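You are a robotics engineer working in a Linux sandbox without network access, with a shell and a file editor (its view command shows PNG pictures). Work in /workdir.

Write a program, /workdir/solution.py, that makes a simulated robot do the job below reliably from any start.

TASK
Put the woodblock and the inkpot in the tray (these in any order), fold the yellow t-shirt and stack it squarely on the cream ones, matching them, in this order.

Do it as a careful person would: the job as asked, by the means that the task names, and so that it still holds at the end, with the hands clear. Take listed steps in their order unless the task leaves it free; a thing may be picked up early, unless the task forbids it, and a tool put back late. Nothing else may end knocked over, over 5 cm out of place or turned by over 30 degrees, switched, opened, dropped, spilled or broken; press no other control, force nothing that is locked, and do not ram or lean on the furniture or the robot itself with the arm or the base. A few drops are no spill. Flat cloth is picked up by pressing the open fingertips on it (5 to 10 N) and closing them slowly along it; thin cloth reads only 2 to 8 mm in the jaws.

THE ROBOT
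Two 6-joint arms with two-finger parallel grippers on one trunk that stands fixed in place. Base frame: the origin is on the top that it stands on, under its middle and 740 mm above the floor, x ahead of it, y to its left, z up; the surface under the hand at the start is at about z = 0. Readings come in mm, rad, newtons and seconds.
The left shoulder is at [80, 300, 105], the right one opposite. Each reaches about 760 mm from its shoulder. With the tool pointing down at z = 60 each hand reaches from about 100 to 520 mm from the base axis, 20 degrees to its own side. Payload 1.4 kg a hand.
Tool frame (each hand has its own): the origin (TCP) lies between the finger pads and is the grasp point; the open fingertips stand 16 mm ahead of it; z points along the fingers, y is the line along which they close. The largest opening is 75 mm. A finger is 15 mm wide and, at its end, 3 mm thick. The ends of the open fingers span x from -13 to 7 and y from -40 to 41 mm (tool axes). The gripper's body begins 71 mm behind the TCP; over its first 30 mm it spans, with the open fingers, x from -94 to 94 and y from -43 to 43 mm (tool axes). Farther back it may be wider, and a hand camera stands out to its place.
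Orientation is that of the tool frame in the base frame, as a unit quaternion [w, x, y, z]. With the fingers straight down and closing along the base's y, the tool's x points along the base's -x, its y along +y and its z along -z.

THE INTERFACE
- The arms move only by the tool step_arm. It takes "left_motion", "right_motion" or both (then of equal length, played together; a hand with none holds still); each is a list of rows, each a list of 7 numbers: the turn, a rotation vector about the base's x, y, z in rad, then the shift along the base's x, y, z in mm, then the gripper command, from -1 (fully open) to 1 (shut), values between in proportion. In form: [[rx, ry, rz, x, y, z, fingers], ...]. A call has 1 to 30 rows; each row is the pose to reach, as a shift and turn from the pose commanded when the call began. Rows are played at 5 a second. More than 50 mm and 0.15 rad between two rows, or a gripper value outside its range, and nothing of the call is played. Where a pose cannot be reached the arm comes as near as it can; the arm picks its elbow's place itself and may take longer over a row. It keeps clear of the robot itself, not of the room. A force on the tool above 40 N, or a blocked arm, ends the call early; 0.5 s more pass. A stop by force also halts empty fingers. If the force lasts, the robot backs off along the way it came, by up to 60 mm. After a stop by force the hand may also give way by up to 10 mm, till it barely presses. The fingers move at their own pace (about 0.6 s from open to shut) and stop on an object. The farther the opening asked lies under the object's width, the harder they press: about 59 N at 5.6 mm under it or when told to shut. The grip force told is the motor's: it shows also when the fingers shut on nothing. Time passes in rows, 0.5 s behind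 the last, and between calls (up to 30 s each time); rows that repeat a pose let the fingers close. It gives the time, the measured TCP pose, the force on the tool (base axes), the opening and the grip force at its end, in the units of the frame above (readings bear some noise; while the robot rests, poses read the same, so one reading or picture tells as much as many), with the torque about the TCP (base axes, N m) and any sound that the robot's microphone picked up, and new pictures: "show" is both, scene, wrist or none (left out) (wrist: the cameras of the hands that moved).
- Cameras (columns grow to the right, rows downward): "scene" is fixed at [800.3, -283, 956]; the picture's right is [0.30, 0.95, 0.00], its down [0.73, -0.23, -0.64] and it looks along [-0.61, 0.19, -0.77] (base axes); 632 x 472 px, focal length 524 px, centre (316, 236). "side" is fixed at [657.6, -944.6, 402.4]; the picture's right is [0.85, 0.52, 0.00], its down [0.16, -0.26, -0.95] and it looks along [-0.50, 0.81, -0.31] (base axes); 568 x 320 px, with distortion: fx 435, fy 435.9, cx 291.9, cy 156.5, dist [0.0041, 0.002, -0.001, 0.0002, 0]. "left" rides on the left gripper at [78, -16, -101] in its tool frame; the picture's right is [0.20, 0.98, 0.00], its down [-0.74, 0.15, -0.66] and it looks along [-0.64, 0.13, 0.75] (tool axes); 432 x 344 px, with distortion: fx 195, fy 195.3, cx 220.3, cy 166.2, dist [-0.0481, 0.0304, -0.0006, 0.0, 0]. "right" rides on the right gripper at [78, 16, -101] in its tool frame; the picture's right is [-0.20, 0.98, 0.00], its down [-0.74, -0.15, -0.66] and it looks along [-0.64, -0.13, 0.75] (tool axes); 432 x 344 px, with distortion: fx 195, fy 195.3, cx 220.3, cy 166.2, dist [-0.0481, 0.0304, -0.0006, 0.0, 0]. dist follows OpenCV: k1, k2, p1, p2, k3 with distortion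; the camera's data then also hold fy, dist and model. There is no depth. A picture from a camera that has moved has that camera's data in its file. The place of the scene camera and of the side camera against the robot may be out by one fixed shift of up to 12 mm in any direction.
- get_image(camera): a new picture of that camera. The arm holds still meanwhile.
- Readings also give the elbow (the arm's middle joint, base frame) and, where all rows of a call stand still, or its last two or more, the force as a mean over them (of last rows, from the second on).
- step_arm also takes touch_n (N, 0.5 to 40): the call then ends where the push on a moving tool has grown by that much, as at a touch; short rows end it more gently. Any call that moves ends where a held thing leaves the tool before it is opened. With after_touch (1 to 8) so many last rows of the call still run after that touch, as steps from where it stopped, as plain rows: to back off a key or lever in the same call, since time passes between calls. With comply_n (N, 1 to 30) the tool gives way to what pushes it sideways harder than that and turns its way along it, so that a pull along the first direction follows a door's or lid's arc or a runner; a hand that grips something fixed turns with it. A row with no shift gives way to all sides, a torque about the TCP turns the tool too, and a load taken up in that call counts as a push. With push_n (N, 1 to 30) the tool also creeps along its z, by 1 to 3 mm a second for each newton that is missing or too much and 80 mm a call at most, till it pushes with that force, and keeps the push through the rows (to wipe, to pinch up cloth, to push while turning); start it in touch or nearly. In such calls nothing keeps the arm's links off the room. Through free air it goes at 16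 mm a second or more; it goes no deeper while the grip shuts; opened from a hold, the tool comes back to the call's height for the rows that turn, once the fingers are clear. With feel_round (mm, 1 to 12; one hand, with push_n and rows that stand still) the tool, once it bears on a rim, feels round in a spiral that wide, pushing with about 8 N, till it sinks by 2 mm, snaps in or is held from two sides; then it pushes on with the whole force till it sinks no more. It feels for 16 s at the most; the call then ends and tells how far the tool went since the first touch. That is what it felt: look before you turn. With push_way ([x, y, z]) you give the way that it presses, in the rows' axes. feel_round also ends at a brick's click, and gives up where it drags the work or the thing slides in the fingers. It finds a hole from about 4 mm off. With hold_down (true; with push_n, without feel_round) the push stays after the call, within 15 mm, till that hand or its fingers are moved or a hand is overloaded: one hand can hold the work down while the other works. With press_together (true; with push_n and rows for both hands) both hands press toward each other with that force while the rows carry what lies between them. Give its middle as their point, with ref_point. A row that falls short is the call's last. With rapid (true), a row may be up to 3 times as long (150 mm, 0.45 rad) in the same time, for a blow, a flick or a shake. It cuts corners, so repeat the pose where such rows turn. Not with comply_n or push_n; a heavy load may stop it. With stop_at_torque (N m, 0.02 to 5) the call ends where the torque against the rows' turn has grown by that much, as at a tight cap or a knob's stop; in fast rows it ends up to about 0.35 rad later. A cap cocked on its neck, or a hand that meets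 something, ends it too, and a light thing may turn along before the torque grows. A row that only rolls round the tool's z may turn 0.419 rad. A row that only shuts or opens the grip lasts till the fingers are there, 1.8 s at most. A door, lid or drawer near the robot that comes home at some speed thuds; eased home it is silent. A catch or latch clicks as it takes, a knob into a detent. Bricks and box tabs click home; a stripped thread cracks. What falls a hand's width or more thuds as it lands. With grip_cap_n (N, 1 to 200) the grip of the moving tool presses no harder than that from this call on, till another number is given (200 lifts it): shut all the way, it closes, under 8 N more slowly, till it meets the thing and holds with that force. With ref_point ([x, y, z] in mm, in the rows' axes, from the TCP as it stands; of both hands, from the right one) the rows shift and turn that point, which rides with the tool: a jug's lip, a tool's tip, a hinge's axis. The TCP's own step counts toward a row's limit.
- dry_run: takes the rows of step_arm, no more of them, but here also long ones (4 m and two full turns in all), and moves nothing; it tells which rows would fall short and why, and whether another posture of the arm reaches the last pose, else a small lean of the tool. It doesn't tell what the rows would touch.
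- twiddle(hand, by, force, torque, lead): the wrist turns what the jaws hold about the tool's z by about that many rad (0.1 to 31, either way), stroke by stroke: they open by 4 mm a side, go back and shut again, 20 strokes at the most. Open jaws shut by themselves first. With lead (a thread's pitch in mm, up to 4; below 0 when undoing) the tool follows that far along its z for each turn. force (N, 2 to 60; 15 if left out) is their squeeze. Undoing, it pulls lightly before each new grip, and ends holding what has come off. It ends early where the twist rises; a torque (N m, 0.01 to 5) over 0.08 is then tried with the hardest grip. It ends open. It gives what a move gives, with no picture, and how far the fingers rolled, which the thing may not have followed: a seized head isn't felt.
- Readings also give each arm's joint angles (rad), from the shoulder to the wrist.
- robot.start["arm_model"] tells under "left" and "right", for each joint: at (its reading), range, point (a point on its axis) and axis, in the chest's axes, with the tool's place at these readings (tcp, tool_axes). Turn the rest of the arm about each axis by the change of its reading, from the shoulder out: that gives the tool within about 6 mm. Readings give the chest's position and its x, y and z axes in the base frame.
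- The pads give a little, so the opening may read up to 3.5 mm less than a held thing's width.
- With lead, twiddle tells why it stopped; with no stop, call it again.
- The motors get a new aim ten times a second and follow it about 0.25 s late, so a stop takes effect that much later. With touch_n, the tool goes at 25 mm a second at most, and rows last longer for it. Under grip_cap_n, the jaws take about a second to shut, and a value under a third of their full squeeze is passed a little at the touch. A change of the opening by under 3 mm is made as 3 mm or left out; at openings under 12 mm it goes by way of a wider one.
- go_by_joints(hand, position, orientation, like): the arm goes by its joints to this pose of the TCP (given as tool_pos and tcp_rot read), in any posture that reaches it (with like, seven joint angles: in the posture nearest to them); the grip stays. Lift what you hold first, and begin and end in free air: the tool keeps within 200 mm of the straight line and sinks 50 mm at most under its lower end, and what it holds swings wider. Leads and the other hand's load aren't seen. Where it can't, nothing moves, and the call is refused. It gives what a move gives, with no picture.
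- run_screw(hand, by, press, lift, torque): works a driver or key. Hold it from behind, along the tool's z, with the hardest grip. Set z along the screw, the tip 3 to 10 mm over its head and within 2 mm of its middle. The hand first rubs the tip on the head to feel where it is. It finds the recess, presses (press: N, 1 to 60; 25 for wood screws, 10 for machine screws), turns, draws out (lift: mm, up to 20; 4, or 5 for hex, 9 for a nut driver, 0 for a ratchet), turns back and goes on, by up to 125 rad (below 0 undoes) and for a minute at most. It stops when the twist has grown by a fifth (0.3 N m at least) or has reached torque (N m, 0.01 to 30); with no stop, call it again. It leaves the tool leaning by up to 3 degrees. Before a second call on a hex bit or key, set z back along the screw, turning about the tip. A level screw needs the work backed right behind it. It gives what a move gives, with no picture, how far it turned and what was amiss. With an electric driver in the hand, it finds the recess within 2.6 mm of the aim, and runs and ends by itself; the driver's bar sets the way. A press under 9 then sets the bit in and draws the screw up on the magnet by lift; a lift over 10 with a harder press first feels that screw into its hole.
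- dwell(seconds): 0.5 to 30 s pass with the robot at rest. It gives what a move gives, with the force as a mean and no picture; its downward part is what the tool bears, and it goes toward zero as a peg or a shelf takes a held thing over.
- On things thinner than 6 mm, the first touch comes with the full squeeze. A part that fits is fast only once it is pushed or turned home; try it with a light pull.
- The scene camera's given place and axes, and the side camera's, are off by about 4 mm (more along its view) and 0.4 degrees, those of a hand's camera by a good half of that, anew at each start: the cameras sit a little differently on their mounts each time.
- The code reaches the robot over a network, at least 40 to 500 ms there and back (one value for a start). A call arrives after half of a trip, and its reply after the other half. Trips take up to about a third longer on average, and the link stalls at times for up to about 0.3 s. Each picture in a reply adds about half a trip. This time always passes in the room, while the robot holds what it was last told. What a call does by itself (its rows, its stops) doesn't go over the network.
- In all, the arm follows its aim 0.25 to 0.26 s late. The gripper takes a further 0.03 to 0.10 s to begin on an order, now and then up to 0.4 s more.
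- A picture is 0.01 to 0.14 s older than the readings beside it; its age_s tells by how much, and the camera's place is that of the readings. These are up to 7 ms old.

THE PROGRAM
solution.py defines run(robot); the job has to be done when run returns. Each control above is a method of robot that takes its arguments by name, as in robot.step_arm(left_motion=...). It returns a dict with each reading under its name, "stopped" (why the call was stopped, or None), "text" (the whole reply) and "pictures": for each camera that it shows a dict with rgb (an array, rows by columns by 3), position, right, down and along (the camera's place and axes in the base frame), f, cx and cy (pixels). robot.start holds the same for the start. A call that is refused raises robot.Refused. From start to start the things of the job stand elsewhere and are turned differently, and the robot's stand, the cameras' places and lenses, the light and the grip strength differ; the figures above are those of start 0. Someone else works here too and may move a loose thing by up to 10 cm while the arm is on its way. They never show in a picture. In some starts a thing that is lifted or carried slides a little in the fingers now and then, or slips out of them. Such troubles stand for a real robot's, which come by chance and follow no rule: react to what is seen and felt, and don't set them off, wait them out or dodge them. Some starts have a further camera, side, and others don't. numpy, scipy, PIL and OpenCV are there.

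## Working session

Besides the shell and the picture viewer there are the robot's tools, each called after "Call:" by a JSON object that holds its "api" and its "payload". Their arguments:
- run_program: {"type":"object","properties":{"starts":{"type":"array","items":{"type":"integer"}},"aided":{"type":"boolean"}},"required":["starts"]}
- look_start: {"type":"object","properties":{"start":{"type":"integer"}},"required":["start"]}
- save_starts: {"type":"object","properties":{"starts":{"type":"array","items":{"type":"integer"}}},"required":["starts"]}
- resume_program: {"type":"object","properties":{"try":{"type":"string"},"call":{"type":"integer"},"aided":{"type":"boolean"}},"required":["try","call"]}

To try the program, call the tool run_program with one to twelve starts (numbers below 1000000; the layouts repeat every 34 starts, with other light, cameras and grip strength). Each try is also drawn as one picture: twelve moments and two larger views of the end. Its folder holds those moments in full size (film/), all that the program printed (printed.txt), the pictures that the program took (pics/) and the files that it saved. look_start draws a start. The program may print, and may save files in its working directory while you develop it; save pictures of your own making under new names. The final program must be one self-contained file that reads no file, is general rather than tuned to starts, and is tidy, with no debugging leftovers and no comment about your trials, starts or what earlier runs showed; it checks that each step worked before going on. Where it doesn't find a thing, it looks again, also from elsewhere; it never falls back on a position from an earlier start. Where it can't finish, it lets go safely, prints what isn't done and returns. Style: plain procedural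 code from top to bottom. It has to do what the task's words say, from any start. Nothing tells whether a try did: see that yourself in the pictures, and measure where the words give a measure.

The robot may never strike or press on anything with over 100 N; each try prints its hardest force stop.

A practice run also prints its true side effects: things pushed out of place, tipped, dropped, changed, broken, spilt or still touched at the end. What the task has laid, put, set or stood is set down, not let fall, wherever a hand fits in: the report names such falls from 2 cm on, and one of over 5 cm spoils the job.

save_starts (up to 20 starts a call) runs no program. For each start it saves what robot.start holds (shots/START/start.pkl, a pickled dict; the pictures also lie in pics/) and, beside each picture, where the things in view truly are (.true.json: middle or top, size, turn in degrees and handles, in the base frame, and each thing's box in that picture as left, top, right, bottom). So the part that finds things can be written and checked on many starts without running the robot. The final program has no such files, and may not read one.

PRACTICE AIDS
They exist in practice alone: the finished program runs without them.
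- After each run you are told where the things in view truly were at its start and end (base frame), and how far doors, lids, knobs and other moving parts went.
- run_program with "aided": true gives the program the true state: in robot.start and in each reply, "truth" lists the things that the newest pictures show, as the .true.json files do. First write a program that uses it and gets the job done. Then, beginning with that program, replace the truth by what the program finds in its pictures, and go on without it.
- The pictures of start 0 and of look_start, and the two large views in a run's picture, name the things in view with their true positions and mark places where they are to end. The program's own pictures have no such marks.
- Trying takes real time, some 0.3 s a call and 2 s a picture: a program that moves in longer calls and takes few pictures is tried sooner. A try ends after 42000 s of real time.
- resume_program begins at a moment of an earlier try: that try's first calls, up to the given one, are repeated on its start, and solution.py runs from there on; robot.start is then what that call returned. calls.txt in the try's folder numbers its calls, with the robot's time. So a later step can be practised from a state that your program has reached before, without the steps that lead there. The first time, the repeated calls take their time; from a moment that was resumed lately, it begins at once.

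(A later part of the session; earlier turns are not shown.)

```bash
cd /workdir && ls && ls src dev && wc -l src/*.py
```

```text
dev
pics
runs
shots
solution.py
src
start0
truths.txt
dev:
b.sh
b_eyes006.py
bench.txt
bs.py
build.sh
cloth.py
ctx.py
fake.py
fin.py
gaps.py
jit.py
kin.py
lab.py
lib0.py
lib1.py
mont.py
moved.py
notes.py
p1.py
p2.py
p_probe006.py
pair.sh
piles.py
probe006.py
r.sh
replay.py
sheet.py
sim.py
spy.py
src008
src010
strip.py
t1.py
t10.py
t11.py
t12.py
t13.py
t14.py
t15.py
t16.py
t2.py
t3.py
t4.py
t5.py
t6.py
t7.py
t8.py
t9.py
two.sh
util.py
var.py
var_sight.py
wall.py
wr.py

src:
a_arms.py
b_eyes.py
c_hands.py
d_things.py
e_shirt.py
f_run.py
  273 src/a_arms.py
  245 src/b_eyes.py
  125 src/c_hands.py
  103 src/d_things.py
  254 src/e_shirt.py
   29 src/f_run.py
 1029 total
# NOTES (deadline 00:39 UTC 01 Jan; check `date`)
## Simulator cost
- run_program: 12 starts run in PARALLEL, ~50 real s per sim s (30 alone); cloth at rest ~6. push_n pinches are very slow (4-13 sim s). Reply is ~1000 tokens/start + prints -> print little, log to log.pkl.
- A row out of reach ends the call with stopped=None (text has 'out of reach'); own IK in dev/kin.py matches readings.
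- "arm would meet the robot's body" when right TCP is within ~150 mm of its base (60,-300).
## Layouts (34, shots/N has start.pkl + truth; truths.txt)
- heap has the same shape in all layouts (shift + yaw 142..177 of centre->neck). Heap frame u->neck: sleeve C corner (78,-98), other C corner (118,-27), sleeve D corner (-94,79); truth own C (72,-84), D (-72,61).
- table front edge x=480..580, right edge y=-770..-420; board right edge y=-162..+255 (mostly ~-110), pile y=-27..376, collar of the pile toward the robot. Arm plate x<100,y -400..-200.
- left arm pinch reach r<=640 from (60,300) (tilt<=35-40, camera low), tool-down reach 468.
## Shirt: two-layer tube, body ~325 wide x ~440, sleeves droop, span ~500, fern on front. Target 189x229.
- run 004: right drags C to the left arm, left pinches C, right pinches D, lift+stretch (span 450-490), drag toward robot -> nearly flat, FRONT UP, collar (100 mm) flopped under, sleeve C often twisted. Hanging, front faces +x.
## Files: dev/kin.py (ik/fk), dev/lib1.py (motion lib), dev/util.py (proj, topview, log, pics), dev/mont.py, dev/fake.py
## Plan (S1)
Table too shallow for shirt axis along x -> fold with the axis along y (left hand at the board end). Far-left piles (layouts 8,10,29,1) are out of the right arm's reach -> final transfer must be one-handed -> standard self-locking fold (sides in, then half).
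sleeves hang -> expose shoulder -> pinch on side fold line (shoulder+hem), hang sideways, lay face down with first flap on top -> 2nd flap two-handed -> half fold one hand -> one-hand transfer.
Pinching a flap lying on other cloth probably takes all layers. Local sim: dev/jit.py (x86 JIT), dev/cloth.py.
## Context 2: use 23:42 UTC 31 Dec as the hard deadline.
P8 (primary): A drag C, B sleeve hang+lay, mid-pinch half fold (2 hands, lay away from robot, chest up), pinch on side fold line (collar end + fold end), Z-lay on the pile.
```

```bash
cd /workdir && cat src/e_shirt.py
```

```text
# ---------------------------------------------------------------- the shirt

# From the shirt's middle: where it is held to fold it, where to lay it out anew, and the lines of the side folds.
SHOULDER, BESIDE_NECK, FOLD_LINE = 102.0, 70.0, 95.0
# From the collar of the halved shirt: its hem and its fold; and how far from its ends the hands take it.
HEM, LENGTH, FROM_END = 45.0, 225.0, {"left": 27.0, "right": 79.0}
SHIFT, SPEED, JAWS = 45.0, 200, 60.0
END, FAR, TOUCH, TWIST = 70, 116, 32, 16


def see_shirt(frame, length, width, z):
    """A map of the shirt, which is expected within this rectangle."""
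    now["overview"] = clear_view(frame, length, width, z)
    shirt = shirt_map(now["overview"], z)
    if not (shirt > 0).any():
        raise Trouble("the shirt is nowhere to be seen")
    return shirt


def drag_out(pile):
    """Drags the heap by its sleeve toward the left arm, which draws the collar and the shoulders out."""
    heap = GRID[shirt_map(now["overview"], 20) > 0]
    middle = heap.mean(0) if len(heap) > 1000 else (260, pile[1] - 560)
    cuff = end_of(see_shirt((*middle, 0), 300, 340, 3), 108, 32)
    yaw = min(40, radial("right", cuff) + 105)
    leans = hover({"right": cuff}, {"right": [(yaw, 0)]}, 0, {"right": 34})
    closer = end_of(shirt_map(look("right"), 3), 108, 32, cuff)
    cuff = cuff if closer is None else closer
    pinch({"right": cuff}, 0, leans, (1.5, 9), 8, {"right": [-8 * unit(108)] * 2})
    # A heap near the robot is drawn outward too, so that the right hand finds room at its shoulder.
    outward = max(270 - cuff[0], 0)
    goal = np.array([320 + outward / 4, max(min(placed(pile, -63, -155)[1], max(cuff[1] + 310, -60)), -80)])
    on_pile = in_frame(pile, goal)[1] > -150
    first = cuff + 60 * unit(95 if cuff[0] > 230 or cuff[1] > -300 else 50)
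    second = (335 + 0.7 * outward, max(first[1] + 30, goal[1] - 150))
    end = (*goal, 16 + PILE_TOP * on_pile)
    leans = best_grips({"right": grip_options("right", end, [(yaw, 0)])})[2]
    carry({"right": [(*cuff, 134), (*first, 134), (*second, 134), (*(goal + [outward / 5, -40]), 128), end],
           "left": [here("left"), here("left"), (290, max(goal[1] + 280, 220), 170, 0)]}, 250, leans=leans)
    let_go(["right"], 40)
    now["collar"] = np.array([*(goal - [120, 200]), -12]), 0.0


def shoulder_point(shirt, collar, across):
    """A point just inside the shirt's upper edge, so far from its middle, and the heading from the edge inward."""
    inward = collar[2] - np.sign(across) * 25
    point = placed(collar, np.interp(abs(across), EDGE_ACROSS, EDGE_BELOW), across) + 6 * unit(inward)
    return inside_edge(shirt, point, inward, 6), inward


def side_places(length, side):
    """Where the hands pinch the halved shirt, from its collar: on the line of one side fold."""
    return {"left": (length - FROM_END["left"], side * FOLD_LINE), "right": (FROM_END["right"], side * FOLD_LINE)}


def plan_halving(pile):
    """Where the halved shirt's collar is to lie and how high, and on which side it is then easiest to pinch."""
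    places = [(*placed(pile, -LENGTH / 2 - 12, -side * shift), pile[2], PILE_TOP, side, (SHIFT - shift) / 50)
              for side in (-1, 1) for shift in (SHIFT, SHIFT - 20)]
    places += [(235, min(pile[1] - 300, -30 - 50 * side), 3, 0.0, side, 1) for side in (-1, 1)]
    options = []
    for *frame, z, side, cost in places:
        for hand, place in side_places(LENGTH, side).items():
            point = placed(frame, *place)
            easiest = grip_options(hand, (*point, z), yaws_for(hand, point, frame[2] + 90, 15))[0]
            cost += easiest[0] + (max(easiest[2] - 15, 0) / 15) ** 2
        cost += 5 * (side > 0 and reach_across(pile, -35, PILE_TOP) < END + 35)
        options.append((cost, side, z, *frame))
    _, side, z, *frame = min(options)
    now.setdefault("notes", []).append(("target", frame, z, side))
    return np.array(frame), z, side


def take_shoulders(half, target, target_z):
    """Pinches both shoulders so far from the shirt's middle, with yaws that also serve for laying it down at target."""
    place, z = now["collar"]
    shirt = see_shirt((*placed(place, 70, 0), place[2]), 240, 4.5 * half, z + 4)
    misfit, collar = find_collar(shirt, place, np.array([60, 60, 35] if z == 0 else [30, 30, 12]), 1.25 * half)
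    now.setdefault("notes", []).append(("collar1", misfit, collar, place))
    if misfit > 6:
        raise Trouble("the collar is not to be seen")
    now["collar"] = collar, z
    sides = dict(zip(HANDS, (half, -half)))
    points, yaws, nudges = {}, {}, {}
    for hand, across in sides.items():
        points[hand], inward = shoulder_point(shirt, collar, across)
        end = (*placed(target, *in_frame(collar, points[hand])), target_z)
        yaws[hand] = [(yaw, cost + grip_options(hand, end, [(yaw + target[2] - collar[2], 0)])[0][0])
                      for yaw, cost in yaws_for(hand, points[hand], inward, 25)]
        nudges[hand] = (6 * unit(inward), 10 * unit(heading_of(collar[:2] - points[hand])) - 4 * unit(inward))
    leans = hover(points, yaws, z, dict.fromkeys(HANDS, 28))
    for hand, across in sides.items():
        shirt = shirt_map(look(hand), z + 4 + z / 6) * (np.linalg.norm(GRID - tip_of(hand)[:2], axis=-1) < 125)
        misfit, closer = find_collar(shirt, collar, np.array([25, 25, 6]), 1.1 * half)
        now.setdefault("notes", []).append(("collar2", misfit, in_frame(collar, closer)))
        points[hand] = shoulder_point(shirt, closer if misfit < 3.5 else collar, across)[0]
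    pinch(points, z, leans, (1.8, 3.6), 8, nudges)


def lay_down(target, z, hem, turn):
    """Hangs the shirt from its shoulders and lays it down with its collar at target, its lower part under its chest.

    The hem touches down at hem from the collar, and the hands go on as far as turn before they come back.
    """
    line = tip_of("left") - tip_of("right")
    half = np.linalg.norm(line[:2]) / 2 + 4
    below = np.interp(half - 4, EDGE_ACROSS, EDGE_BELOW) + 5
    top = z + 48 - below
    yaws = {hand: here(hand)[3] + target[2] + 90 - heading_of(line) for hand in HANDS}
    places = {"left": (0, half), "right": (0, -half)}
    hang = together(target, places, yaws, [(hem + 5, 0, top + 405)])
    rise = {hand: [(*tip_of(hand)[:2], tip_of(hand)[2] + 90), (370, tip_of(hand)[1], 400), (370, hang[hand][0][1], top + 420)]
            for hand in HANDS}
    carry({hand: rise[hand] + hang[hand] for hand in HANDS}, 300, wait=3, show="scene")
    carry(together(target, places, yaws, [(hem + 20, 0, top + 362), (turn, 0, top + 175)]), SPEED, wait=1)
    back = together(target, places, yaws, [(turn - 10, 0, top + 169), (below + 18, 0, z + 28)])
    leans = best_grips({hand: grip_options(hand, back[hand][-1][:3], [(yaws[hand], 0)]) for hand in HANDS})[2]
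    carry(back, SPEED, leans=leans)
    carry(together(target, places, yaws, [(below, 0, z + 8)]), 100, leans=leans)
    line = (*(tip_of("left") + tip_of("right"))[:2] / 2, heading_of(tip_of("left") - tip_of("right")) - 90)
    now["collar"] = np.array([*placed(line, -below, 0), line[2]]), z
    let_go(HANDS, 34)


def take_side(side):
    """Pinches the halved shirt through all its layers on the line of one side fold. Returns the frame of its middle."""
    collar, z = now["collar"]
    shirt = see_shirt((*placed(collar, LENGTH / 2, 0), collar[2]), 280, 360, z + 10)
    lengths = [300 - edge_along(shirt, placed(collar, 300, side * across), collar[2] + 180, 160) for across in (0, 60, 90)]
    length = np.nanmedian(lengths + [LENGTH])
    now.setdefault("notes", []).append(("lengths", lengths, collar))
    ends = []
    for hand, inward, inset, least, wish in (("left", collar[2] + 180, 27, 3.0, 0), ("right", collar[2], 52, 3.8, 18)):
        point = placed(collar, *side_places(length, side)[hand]) + now["aside"][hand] * unit(collar[2] + 90)
        leans = hover({hand: point}, {hand: yaws_for(hand, point, collar[2] + 90, 15)}, z, {hand: JAWS}, wish)
        closer = inside_edge(shirt_map(look(hand), z + 10), point, inward, inset)
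        now.setdefault("notes", []).append(("aim", hand, in_frame(collar, point), in_frame(collar, closer)))
        point += 0.8 * (closer - point)
        pinch({hand: point}, z, leans, (least, 12), 10, {hand: [12 * unit(inward)] * 2})
        ends.append(in_frame(collar, point - FROM_END[hand] * unit(inward))[0])
    return np.array([*placed(collar, np.mean(ends), 0), collar[2]])


def fold_sides(middle, side, pile):
    """Hangs the halved shirt from the line of one side fold and lays it on the pile, both sides under its middle."""
    z = now["collar"][1]
    yaws = {hand: here(hand)[3] + pile[2] - middle[2] for hand in HANDS}
    held = {hand: in_frame(middle, tip_of(hand)) for hand in HANDS}
    ways = together(middle, held, yaws, [(0, -20 * side, z + 100), (0, -50 * side, z + 300)])
    for hand, taut, late in (("left", 5, TWIST), ("right", -5, 0)):
        # The end without the sleeve touches down later, so its hand stays behind the other.
        for across, height in ((TOUCH + 15 + late, 345), (TOUCH + late, 295), (late / 2 - FAR, 162), (late / 2 + 5 - FAR, 154),
                               (END - 10, 28), (END, 12)):
            across = min(side * across + now["aside"][hand], reach_across(pile, held["right"][0], PILE_TOP + height) + 3 * late)
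            ways[hand].append((*placed(pile, held[hand][0] + taut, across), PILE_TOP + height, yaws[hand]))
    # The hand whose fingers would point away from the shirt's middle ends upright; the other one makes room.
    upright = "left" if side < 0 else "right"
    cost, _, leans = best_grips({upright: grip_options(upright, ways[upright][-1][:3], [(yaws[upright], 0)])})
    leans = leans if cost < 1.5 else {}
    carry({hand: ways[hand][:3] for hand in HANDS}, 250, wait=5, show="scene")
    carry({hand: ways[hand][3:5] for hand in HANDS}, SPEED, wait=1)
    carry({hand: ways[hand][5:7] for hand in HANDS}, SPEED, leans=leans)
    carry({hand: ways[hand][7:] for hand in HANDS}, 100, leans=leans)
    now["collar"] = np.array([*placed(pile, -LENGTH / 2, 0), pile[2]]), PILE_TOP
    let_go(HANDS, 24)


def reach_across(frame, along, z):
    """How far to the left of a frame's axis the right hand reaches at this height."""
    base = in_frame(frame, BASE["right"])
    return base[1] + np.sqrt((20 + np.sqrt(752 ** 2 - (z - 105) ** 2)) ** 2 - (along - base[0]) ** 2)


def pat(pile):
    """Presses the loops of the folds flat, all round the stack."""
    spots = [placed(pile, *spot) for spot in ((-50, 68), (20, 68), (84, 68), (84, 0), (84, -68), (20, -68), (-50, -68))]
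    for hand in HANDS:
        mine = [spot for spot in spots if (hand == "left") == (np.linalg.norm(spot - BASE["left"][:2]) < 530)]
        if mine:
            hover({hand: mine[0]}, {hand: [(radial(hand, mine[0]), 0)]}, PILE_TOP + 30, {hand: 30})
            move({hand: [(*spot, PILE_TOP + height, radial(hand, spot)) for spot in mine for height in (66, 8, 8, 8, 66, 66)]}, 350)


def flaws(pile):
    """What the scene camera shows to be wrong with the folded shirt's outline, in words; empty if it is neat."""
    shirt = np.minimum(see_shirt(pile, 330, 300, PILE_TOP + 6), shirt_map(now["overview"], PILE_TOP + 20))
    points = in_frame(pile, GRID[shirt > 0])
    if len(points) < 2000:
        return ["it is not on the pile"]
    low, high = np.percentile(points, [0.1, 99.9], axis=0)
    size = np.array([PILE_LENGTH, PILE_WIDTH])
    fill = len(points) * CELL ** 2 / np.prod(high - low)
    now.setdefault("notes", []).append(("outline", low, high, fill * 100))
    checks = {"its size is not that of the pile": abs(high - low - size).max() > 28,
              "its edges are not those of the pile": max(abs(low + size / 2).max(), abs(high - size / 2).max()) > 27,
              "it is not square": fill < 0.78}
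    return [words for words, wrong in checks.items() if wrong]


def put_down(pile):
    """Lowers whatever the hands still hold onto what lies below, and lets go."""
    hands = [hand for hand in HANDS if now["opening"][hand] == 0]
    if hands:
        on_board = any(abs(in_frame(pile, tip_of(hand))[1]) < 130 for hand in hands)
        move({hand: [(*tip_of(hand)[:2], min(tip_of(hand)[2], 15 + PILE_TOP * on_board))] for hand in hands}, 150)
        let_go(hands, 60)


def fold_shirt(pile):
    """Folds the shirt in half and then on both sides. What does not come out neat is laid out and folded anew."""
    target, z, side = plan_halving(pile)
    shift = sight_pile(pile, side)
    pile, target = pile + shift, target + shift
    drag_out(pile)
    beside = np.array([200, max(pile[1] - 290, -280), -12])
    for attempt in range(ATTEMPTS):
        try:
            if attempt:
                take_shoulders(BESIDE_NECK, beside, 0.0)
                lay_down(beside, 0.0, 150, 210)
            take_shoulders(SHOULDER, target, z)
            lay_down(target, z, HEM, LENGTH + 40)
            fold_sides(take_side(side), side, pile)
            pat(pile)
            wrong = flaws(pile)
        except Trouble as trouble:
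            put_down(pile)
            wrong = [str(trouble)]
        if not wrong:
            return
        print(f"The shirt is not neat yet: {', '.join(wrong)}.")
    raise Trouble("the shirt does not come out neat")


def sight_pile(pile, side):
    """Each hand looks at the pile's corner where it will lay the shirt. Returns how far the scene camera is out."""
    errors = {}
    for hand, along in (("left", 80), ("right", -60)):
        point = placed(pile, along, side * 62)
        yaws = yaws_for(hand, point, pile[2] + 90, 15)
        if grip_options(hand, (*point, PILE_TOP + 18), yaws)[0][0] < 2:
            hover({hand: point}, {hand: yaws}, PILE_TOP - 18, {hand: 75})
            error = in_frame(pile, pile_beside(hand, pile))
            now.setdefault("notes", []).append(("sight", hand, error, pile))
            errors |= {hand: error} if np.linalg.norm(error) < 42 else {}
    mean = 0.9 * np.mean(list(errors.values()) or [[0, 0]], 0)
    now["aside"] = {hand: 0.9 * errors[hand][1] - mean[1] if hand in errors else 0.0 for hand in HANDS}
    now["scene shift"] = np.append(placed(pile, *mean) - pile[:2], 0)
    return now["scene shift"]


ATTEMPTS = 3
```

```bash
cd /workdir && cat src/b_eyes.py
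```

```text
# ---------------------------------------------------------------- seeing

CELL = 2.0
CORNER = np.array([0.0, -840.0])
GRID = np.stack(np.meshgrid(np.arange(0, 680, CELL), np.arange(-840, 760, CELL), indexing="ij"), -1)
SQUARE = np.array([[-0.5, -0.5], [0.5, -0.5], [0.5, 0.5], [-0.5, 0.5]])
PILE_TOP, PILE_LENGTH, PILE_WIDTH, TRAY_FLOOR = 48.0, 229.0, 189.0, 10.0
PILE_OUTLINE = np.array([[-98, -55], [-86, -89], [103, -80], [108, 0], [103, 80], [-86, 89], [-98, 55]], float)
# Each rigid thing's outline in its own frame, and the heights of its foot and its top.
SHAPES = {"tray": (SQUARE * [85, 180], 6.0, 28.0),
          "pile": (PILE_OUTLINE, PILE_TOP, PILE_TOP),
          "pile's corner": (PILE_OUTLINE, 10.0, PILE_TOP),
          "inkpot": (21 * unit(np.arange(0, 360, 20)).T, 0.0, 40.0),
          "woodblock": (SQUARE * [48, 36], 0.0, 20.0)}
# The shirt's upper edge: how far it lies below the neck's points, at these distances from its middle.
EDGE_ACROSS, EDGE_BELOW = [0, 25, 40, 54, 67, 100, 140], [13, 12, 8, 0, 10, 29, 45]


def project(camera, points):
    """Pixels of points, and their depths."""
    rays = np.asarray(points, float) - camera["position"]
    depth = rays @ camera["along"]
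    x, y = (rays @ camera[axis] / np.maximum(depth, 1.0) for axis in ("right", "down"))
    x, y = np.clip(x, -3, 3), np.clip(y, -3, 3)
    if camera.get("dist") is not None:
        k1, k2, p1, p2, k3 = camera["dist"]
        r = np.minimum(x * x + y * y, 3.0)
        scale = 1 + r * (k1 + r * (k2 + r * k3))
        x, y = (x * scale + 2 * p1 * x * y + p2 * (r + 2 * x * x), y * scale + p1 * (r + 2 * y * y) + 2 * p2 * x * y)
    pixels = np.stack([camera["f"] * x + camera["cx"], camera.get("fy", camera["f"]) * y + camera["cy"]], -1)
    return pixels, depth


def at_height(points, z):
    points = np.asarray(points, float)
    return np.concatenate([points, np.broadcast_to(z, points.shape[:-1])[..., None]], -1)


def from_above(camera, image, z, grid=GRID):
    """An image of the camera's, drawn onto a level grid at height z; 0 where the camera does not look."""
    pixels, depth = project(camera, at_height(grid, z))
    pixels = np.where(depth[..., None] > 1, pixels, -9).astype(np.float32)
    return cv2.remap(image.astype(np.float32), pixels[..., 0], pixels[..., 1], cv2.INTER_LINEAR)


def read_map(image, points):
    """The values of a map at points on the table."""
    cells = ((np.asarray(points) - CORNER) / CELL).astype(np.float32)
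    flat = cells.reshape(-1, 2)
    flat = np.pad(flat, ((0, -len(flat) % 256), (0, 0))).reshape(-1, 256, 2)
    values = cv2.remap(image.astype(np.float32), flat[..., 1], flat[..., 0], cv2.INTER_LINEAR)
    return values.ravel()[:cells.size // 2].reshape(cells.shape[:-1])


def shadow_of(camera, balls, margin):
    """The pixels that these balls of an arm cover."""
    mask = np.zeros(camera["rgb"].shape[:2], np.uint8)
    pixels, depths = project(camera, balls)
    for pixel, depth, radius in zip(pixels, depths, RADII):
        if depth > radius:
            cv2.circle(mask, tuple(pixel.astype(int)), int(camera["f"] * (radius + margin) / depth), 1, -1)
    return mask > 0


def own_fingers(camera, hand):
    """The pixels of a hand's camera that show the hand itself."""
    mask = np.zeros(camera["rgb"].shape[:2], np.uint8)
    half = now[hand + "_grip_width"] / 2
    parts = [[(x, side * (half + y), z) for x, y, z in
              ((6, -1, 1), (6, 5, 1), (-13, -1, 1), (-13, 5, 1), (-80, -1, -80), (-80, 27, -80),
               (-2, -1, -80), (-2, 27, -75), (-2, 25, -62))] for side in (-1, 1)]
    parts.append([(x, y, z) for x in (-4, -90) for y in (-58, 58) for z in (-84, -150)])
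    for part in parts:
        pixels = project(camera, tip_of(hand) + np.array(part) @ tool_axes(hand).T)[0]
        cv2.fillConvexPoly(mask, cv2.convexHull(pixels.astype(np.int32)), 1)
    return cv2.dilate(mask, np.ones((7, 7), np.uint8)) > 0


def hues(camera):
    """A picture's colours as logarithms: red over green, green over blue, and green."""
    red, green, blue = np.moveaxis(np.log(cv2.GaussianBlur(camera["rgb"].astype(np.float32), (0, 0), 0.7) + 4), 2, 0)
    return np.stack([red - green, green - blue, green], -1)


def table_hues(camera):
    """The colour of the bare table in this camera, against which all other colours are judged."""
    samples = from_above(camera, hues(camera), 0.0, GRID[50:235:3, 210:720:3]).reshape(-1, 3)
    return np.median(samples[(abs(samples[:, :2] - [-0.03, 0.12]).max(1) < 0.2) & (samples[:, 2] > 4.3)], 0)


def look(name):
    """The newest picture of a camera, with its colours and the pixels that the arms leave free."""
    pictures = now.get("pictures") or {}
    camera = dict(pictures[name] if name in pictures else now["robot"].get_image(camera=name)["pictures"][name])
    camera["position"] = camera["position"] + now["scene shift"] * (name == "scene")
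    camera["warm"], camera["golden"], camera["bright"] = np.moveaxis(hues(camera) - now["table"][name], 2, 0)
    covered = [own_fingers(camera, hand) if hand == name else shadow_of(camera, balls_of(hand), 12) for hand in HANDS]
    camera["free"] = ~(covered[0] | covered[1])
    return camera


def likeness(camera, name):
    """+1 where a picture has this thing's colour, -1 where it has another, 0 where something is in the way."""
    warm, golden, bright = camera["warm"], camera["golden"], camera["bright"]
    margins = {"tray": (-golden - 0.24, -warm - 0.05),
               "pile": ((bright - 0.25) / 2, 0.11 - golden),
               "pile's corner": (2 * (warm - 0.02), 0.16 - golden, golden + 0.16),
               "inkpot": (golden / 2 - warm - 0.12, golden + 0.06, -warm - 0.06),
               "woodblock": ((warm + golden - 0.18) / 2, warm + 0.08, golden - warm + 0.09),
               "shirt": (golden - 0.37, golden - 1.3 * warm - 0.14)}[name]
    score = np.clip(np.min(margins, 0) / 0.06, -1, 1)
    cover = {"tray": "inkpot", "pile": "shirt"}.get(name)
    clear = camera["free"] & (likeness(camera, cover) <= 0) if cover else camera["free"]
    return np.where(clear, score, np.maximum(score, 0) * (name != "pile"))


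def fit_shape(camera, score, name, guess, lift):
    """The frame near guess in which a thing's silhouette best covers its colour, and the goodness of that fit."""
    outline, foot, top = SHAPES[name]
    size = np.linalg.norm(outline, axis=1).max()
    cell = size / 70
    steps = np.arange(-130, 131) * cell
    seen = from_above(camera, score, top + lift, guess[:2] + np.stack(np.meshgrid(steps, steps, indexing="ij"), -1))
    eye = np.asarray(camera["position"])
    shrink = (eye[2] - top - lift) / (eye[2] - foot - lift)

    def masks(frame):
        corners = np.array([placed(frame, *corner) for corner in outline])
        for points in (corners, np.vstack([corners, eye[:2] + shrink * (corners - eye[:2])])):
            cells = np.round(16 * ((points - guess[:2])[:, ::-1] / cell + 130)).astype(np.int32)
            yield cv2.fillConvexPoly(np.zeros(seen.shape, np.uint8), cv2.convexHull(cells), 1, shift=4)

    on_top, on_sides = np.minimum(seen, 0) * 0.7, np.maximum(seen, 0.3 * seen)

    def cover(frame):
        return sum(cv2.mean(values, mask)[0] * cv2.countNonZero(mask)
                   for values, mask in zip((on_top, on_sides), masks(frame)))

    frames = [np.add(guess, [0, 0, turn]) for turn in (range(0, 180, 30) if name == "woodblock" else [0])]
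    moves = np.vstack([np.zeros(3), np.eye(3), -np.eye(3)]) * [1, 1, 70 / size * (name not in ("inkpot", "pile's corner"))]
    for step in np.repeat([8, 4, 2, 1], 5) * cell:
        frames = [max(frame + step * moves, key=cover) for frame in frames]
        frames = sorted(frames, key=cover)[-1 if step < 5 * cell else 0:]
    face, whole = masks(frames[-1])
    ring = cv2.dilate(whole, np.ones((41, 41))) - cv2.dilate(whole, np.ones((11, 11)))
    return frames[-1], cv2.mean(np.maximum(seen, 0), face)[0] - 2 * cv2.mean(np.maximum(seen, 0), ring)[0]


def find(name, camera, near=(330, 200), within=560, lift=0.0, misses=()):
    """The frame of a rigid thing that this picture shows near a place, or None; misses were tried in vain."""
    outline, _, top = SHAPES[name]
    score = likeness(camera, name)
    seen = np.maximum(from_above(camera, score, top + lift), 0)
    width = np.ptp(outline, axis=0).mean() / CELL
    response = cv2.blur(seen, (int(width),) * 2) - cv2.blur(seen, (int(2.5 * width),) * 2)
    response[np.linalg.norm(GRID - near[:2], axis=-1) > within] = 0
    fits = [(None, 0.35 if name == "tray" else 0.55)]
    for _ in range(3):
        peak = np.unravel_index(response.argmax(), response.shape)
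        if response[peak] > 0.2:
            frame, goodness = fit_shape(camera, score, name, np.append(GRID[peak], 0), lift)
            fits.append((frame, goodness - 0.2 * sum(np.linalg.norm(frame[:2] - miss[:2]) < 40 for miss in misses)))
        response[np.linalg.norm(GRID - GRID[peak], axis=-1) < 1.2 * width * CELL] = 0
    now.setdefault("fits", []).append((name, [round(fit[1], 2) for fit in fits[1:]]))
    return max(fits, key=lambda fit: fit[1])[0]


def pile_beside(hand, pile):
    """The pile's frame as told by its corner next to a hand's fingertips, where the hand's tilt matters least."""
    camera = look(hand)
    circle = project(camera, at_height(tip_of(hand)[:2] + 70 * unit(np.arange(0, 360, 10)).T, PILE_TOP))[0]
    near = cv2.fillConvexPoly(np.zeros(camera["free"].shape, np.uint8), circle.astype(np.int32), 1) * camera["free"]
    return fit_shape(camera, likeness(camera, "pile's corner") * near, "pile's corner", pile, 0)[0]


def shirt_map(camera, z):
    """The yellow shirt from above: +1 on it (its print too), -1 beside it, 0 where that is not seen."""
    steep = np.linalg.norm(GRID - camera["position"][:2], axis=-1) < 2.2 * (camera["position"][2] - z)
    seen = from_above(camera, likeness(camera, "shirt"), z) * steep
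    yellow = cv2.morphologyEx((seen > 0.1).astype(np.uint8), cv2.MORPH_OPEN, np.ones((3, 3)))
    # The shirt is the largest yellow patch, with those that only a finger or an arm parts from it.
    covered = from_above(camera, ~camera["free"], z) * cv2.dilate(yellow, np.ones((31, 31))) > 0
    labels = cv2.connectedComponents(cv2.dilate(yellow | covered, np.ones((3, 3))))[1] * yellow
    patch = yellow * (labels == np.bincount(labels.ravel(), yellow.ravel()).argmax()) * (yellow.sum() > 150)
    cv2.drawContours(patch, cv2.findContours(patch, cv2.RETR_EXTERNAL, cv2.CHAIN_APPROX_NONE)[0], -1, 1, -1)
    core, near = cv2.erode(patch, np.ones((3, 3))) > 0, cv2.dilate(patch, np.ones((5, 5))) > 0
    return np.where(core, 1, np.where(near, seen, -abs(seen))).astype(np.float32)


def distance_to_edge(shirt):
    """Signed distance to the shirt's edge, positive outside."""
    inside = (shirt > 0).astype(np.uint8)
    outward, inward = (np.minimum(cv2.distanceTransform(mask, cv2.DIST_L2, 5), 99) for mask in (1 - inside, inside))
    return CELL * (outward - inward + inside - 0.5)


def find_collar(shirt, guess, doubt, half):
    """The misfit and the frame of the shirt's upper edge (between the neck's points, down the body) near a guess."""
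    across = np.linspace(-half, half, 45)
    line = np.stack([np.interp(abs(across), EDGE_ACROSS, EDGE_BELOW), across], -1)
    weights = np.interp(abs(across), [70, 132], [1, 0.5])
    # The back of the neck may lie lower than it does on a flat shirt.
    leeway = np.interp(abs(across), [20, 50], [0.3, 1])
    distance = distance_to_edge(shirt)

    def misfit(frames):
        along = unit(frames[:, 2]).T[:, None]
        points = frames[:, None, :2] + line[:, :1] * along + line[:, 1:] * along[..., ::-1] * [-1, 1]
        beyond, outside = read_map(shirt, points - 9 * along), read_map(distance, points)
        errors = np.where(abs(beyond) < 0.05, 3, np.minimum(np.maximum(-outside, outside * leeway), 9))
        return (errors + 4 * (beyond > 0.5)) @ weights / weights.sum()

    steps = np.stack(np.meshgrid(*[np.linspace(-1, 1, 25)] * 3), -1).reshape(-1, 3)
    frames = guess + steps * doubt
    for spread in (0.12, 0.02):
        costs = misfit(frames) + 0.6 * (((frames - guess) / doubt) ** 2).sum(1)
        frames = frames[costs.argmin()] + steps[::7] * spread * doubt
    return misfit(frames).min(), frames[misfit(frames).argmin()]


def edge_along(shirt, start, heading, length):
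    """How far from start, going along heading, the shirt is first seen; nan where its edge is hidden."""
    steps = np.arange(0.0, length)
    values = read_map(shirt, start + steps[:, None] * unit(heading))
    first = np.argmax(values > 0.1)
    return steps[first] - 0.5 if first > 4 and values[first - 4] < -0.3 else np.nan


def end_of(shirt, heading, radius, near=None):
    """The middle of the cloth within radius of the shirt's farthest point along heading, or None."""
    points = GRID[shirt > 0]
    if near is not None:
        points = points[np.linalg.norm(points - near[:2], axis=1) < 70]
    if len(points) < 100:
        return None
    tip = points[np.argsort(points @ unit(heading))[-6:]].mean(0)
    return points[np.linalg.norm(points - tip, axis=1) < radius].mean(0)


def inside_edge(shirt, point, inward, inset):
    """The point so far inside the shirt's edge, on the line through a point near it; that point if no edge is seen."""
    depth = edge_along(shirt, point - (inset + 25) * unit(inward), inward, 50)
    return point if np.isnan(depth) else point + (depth - 25) * unit(inward)
```

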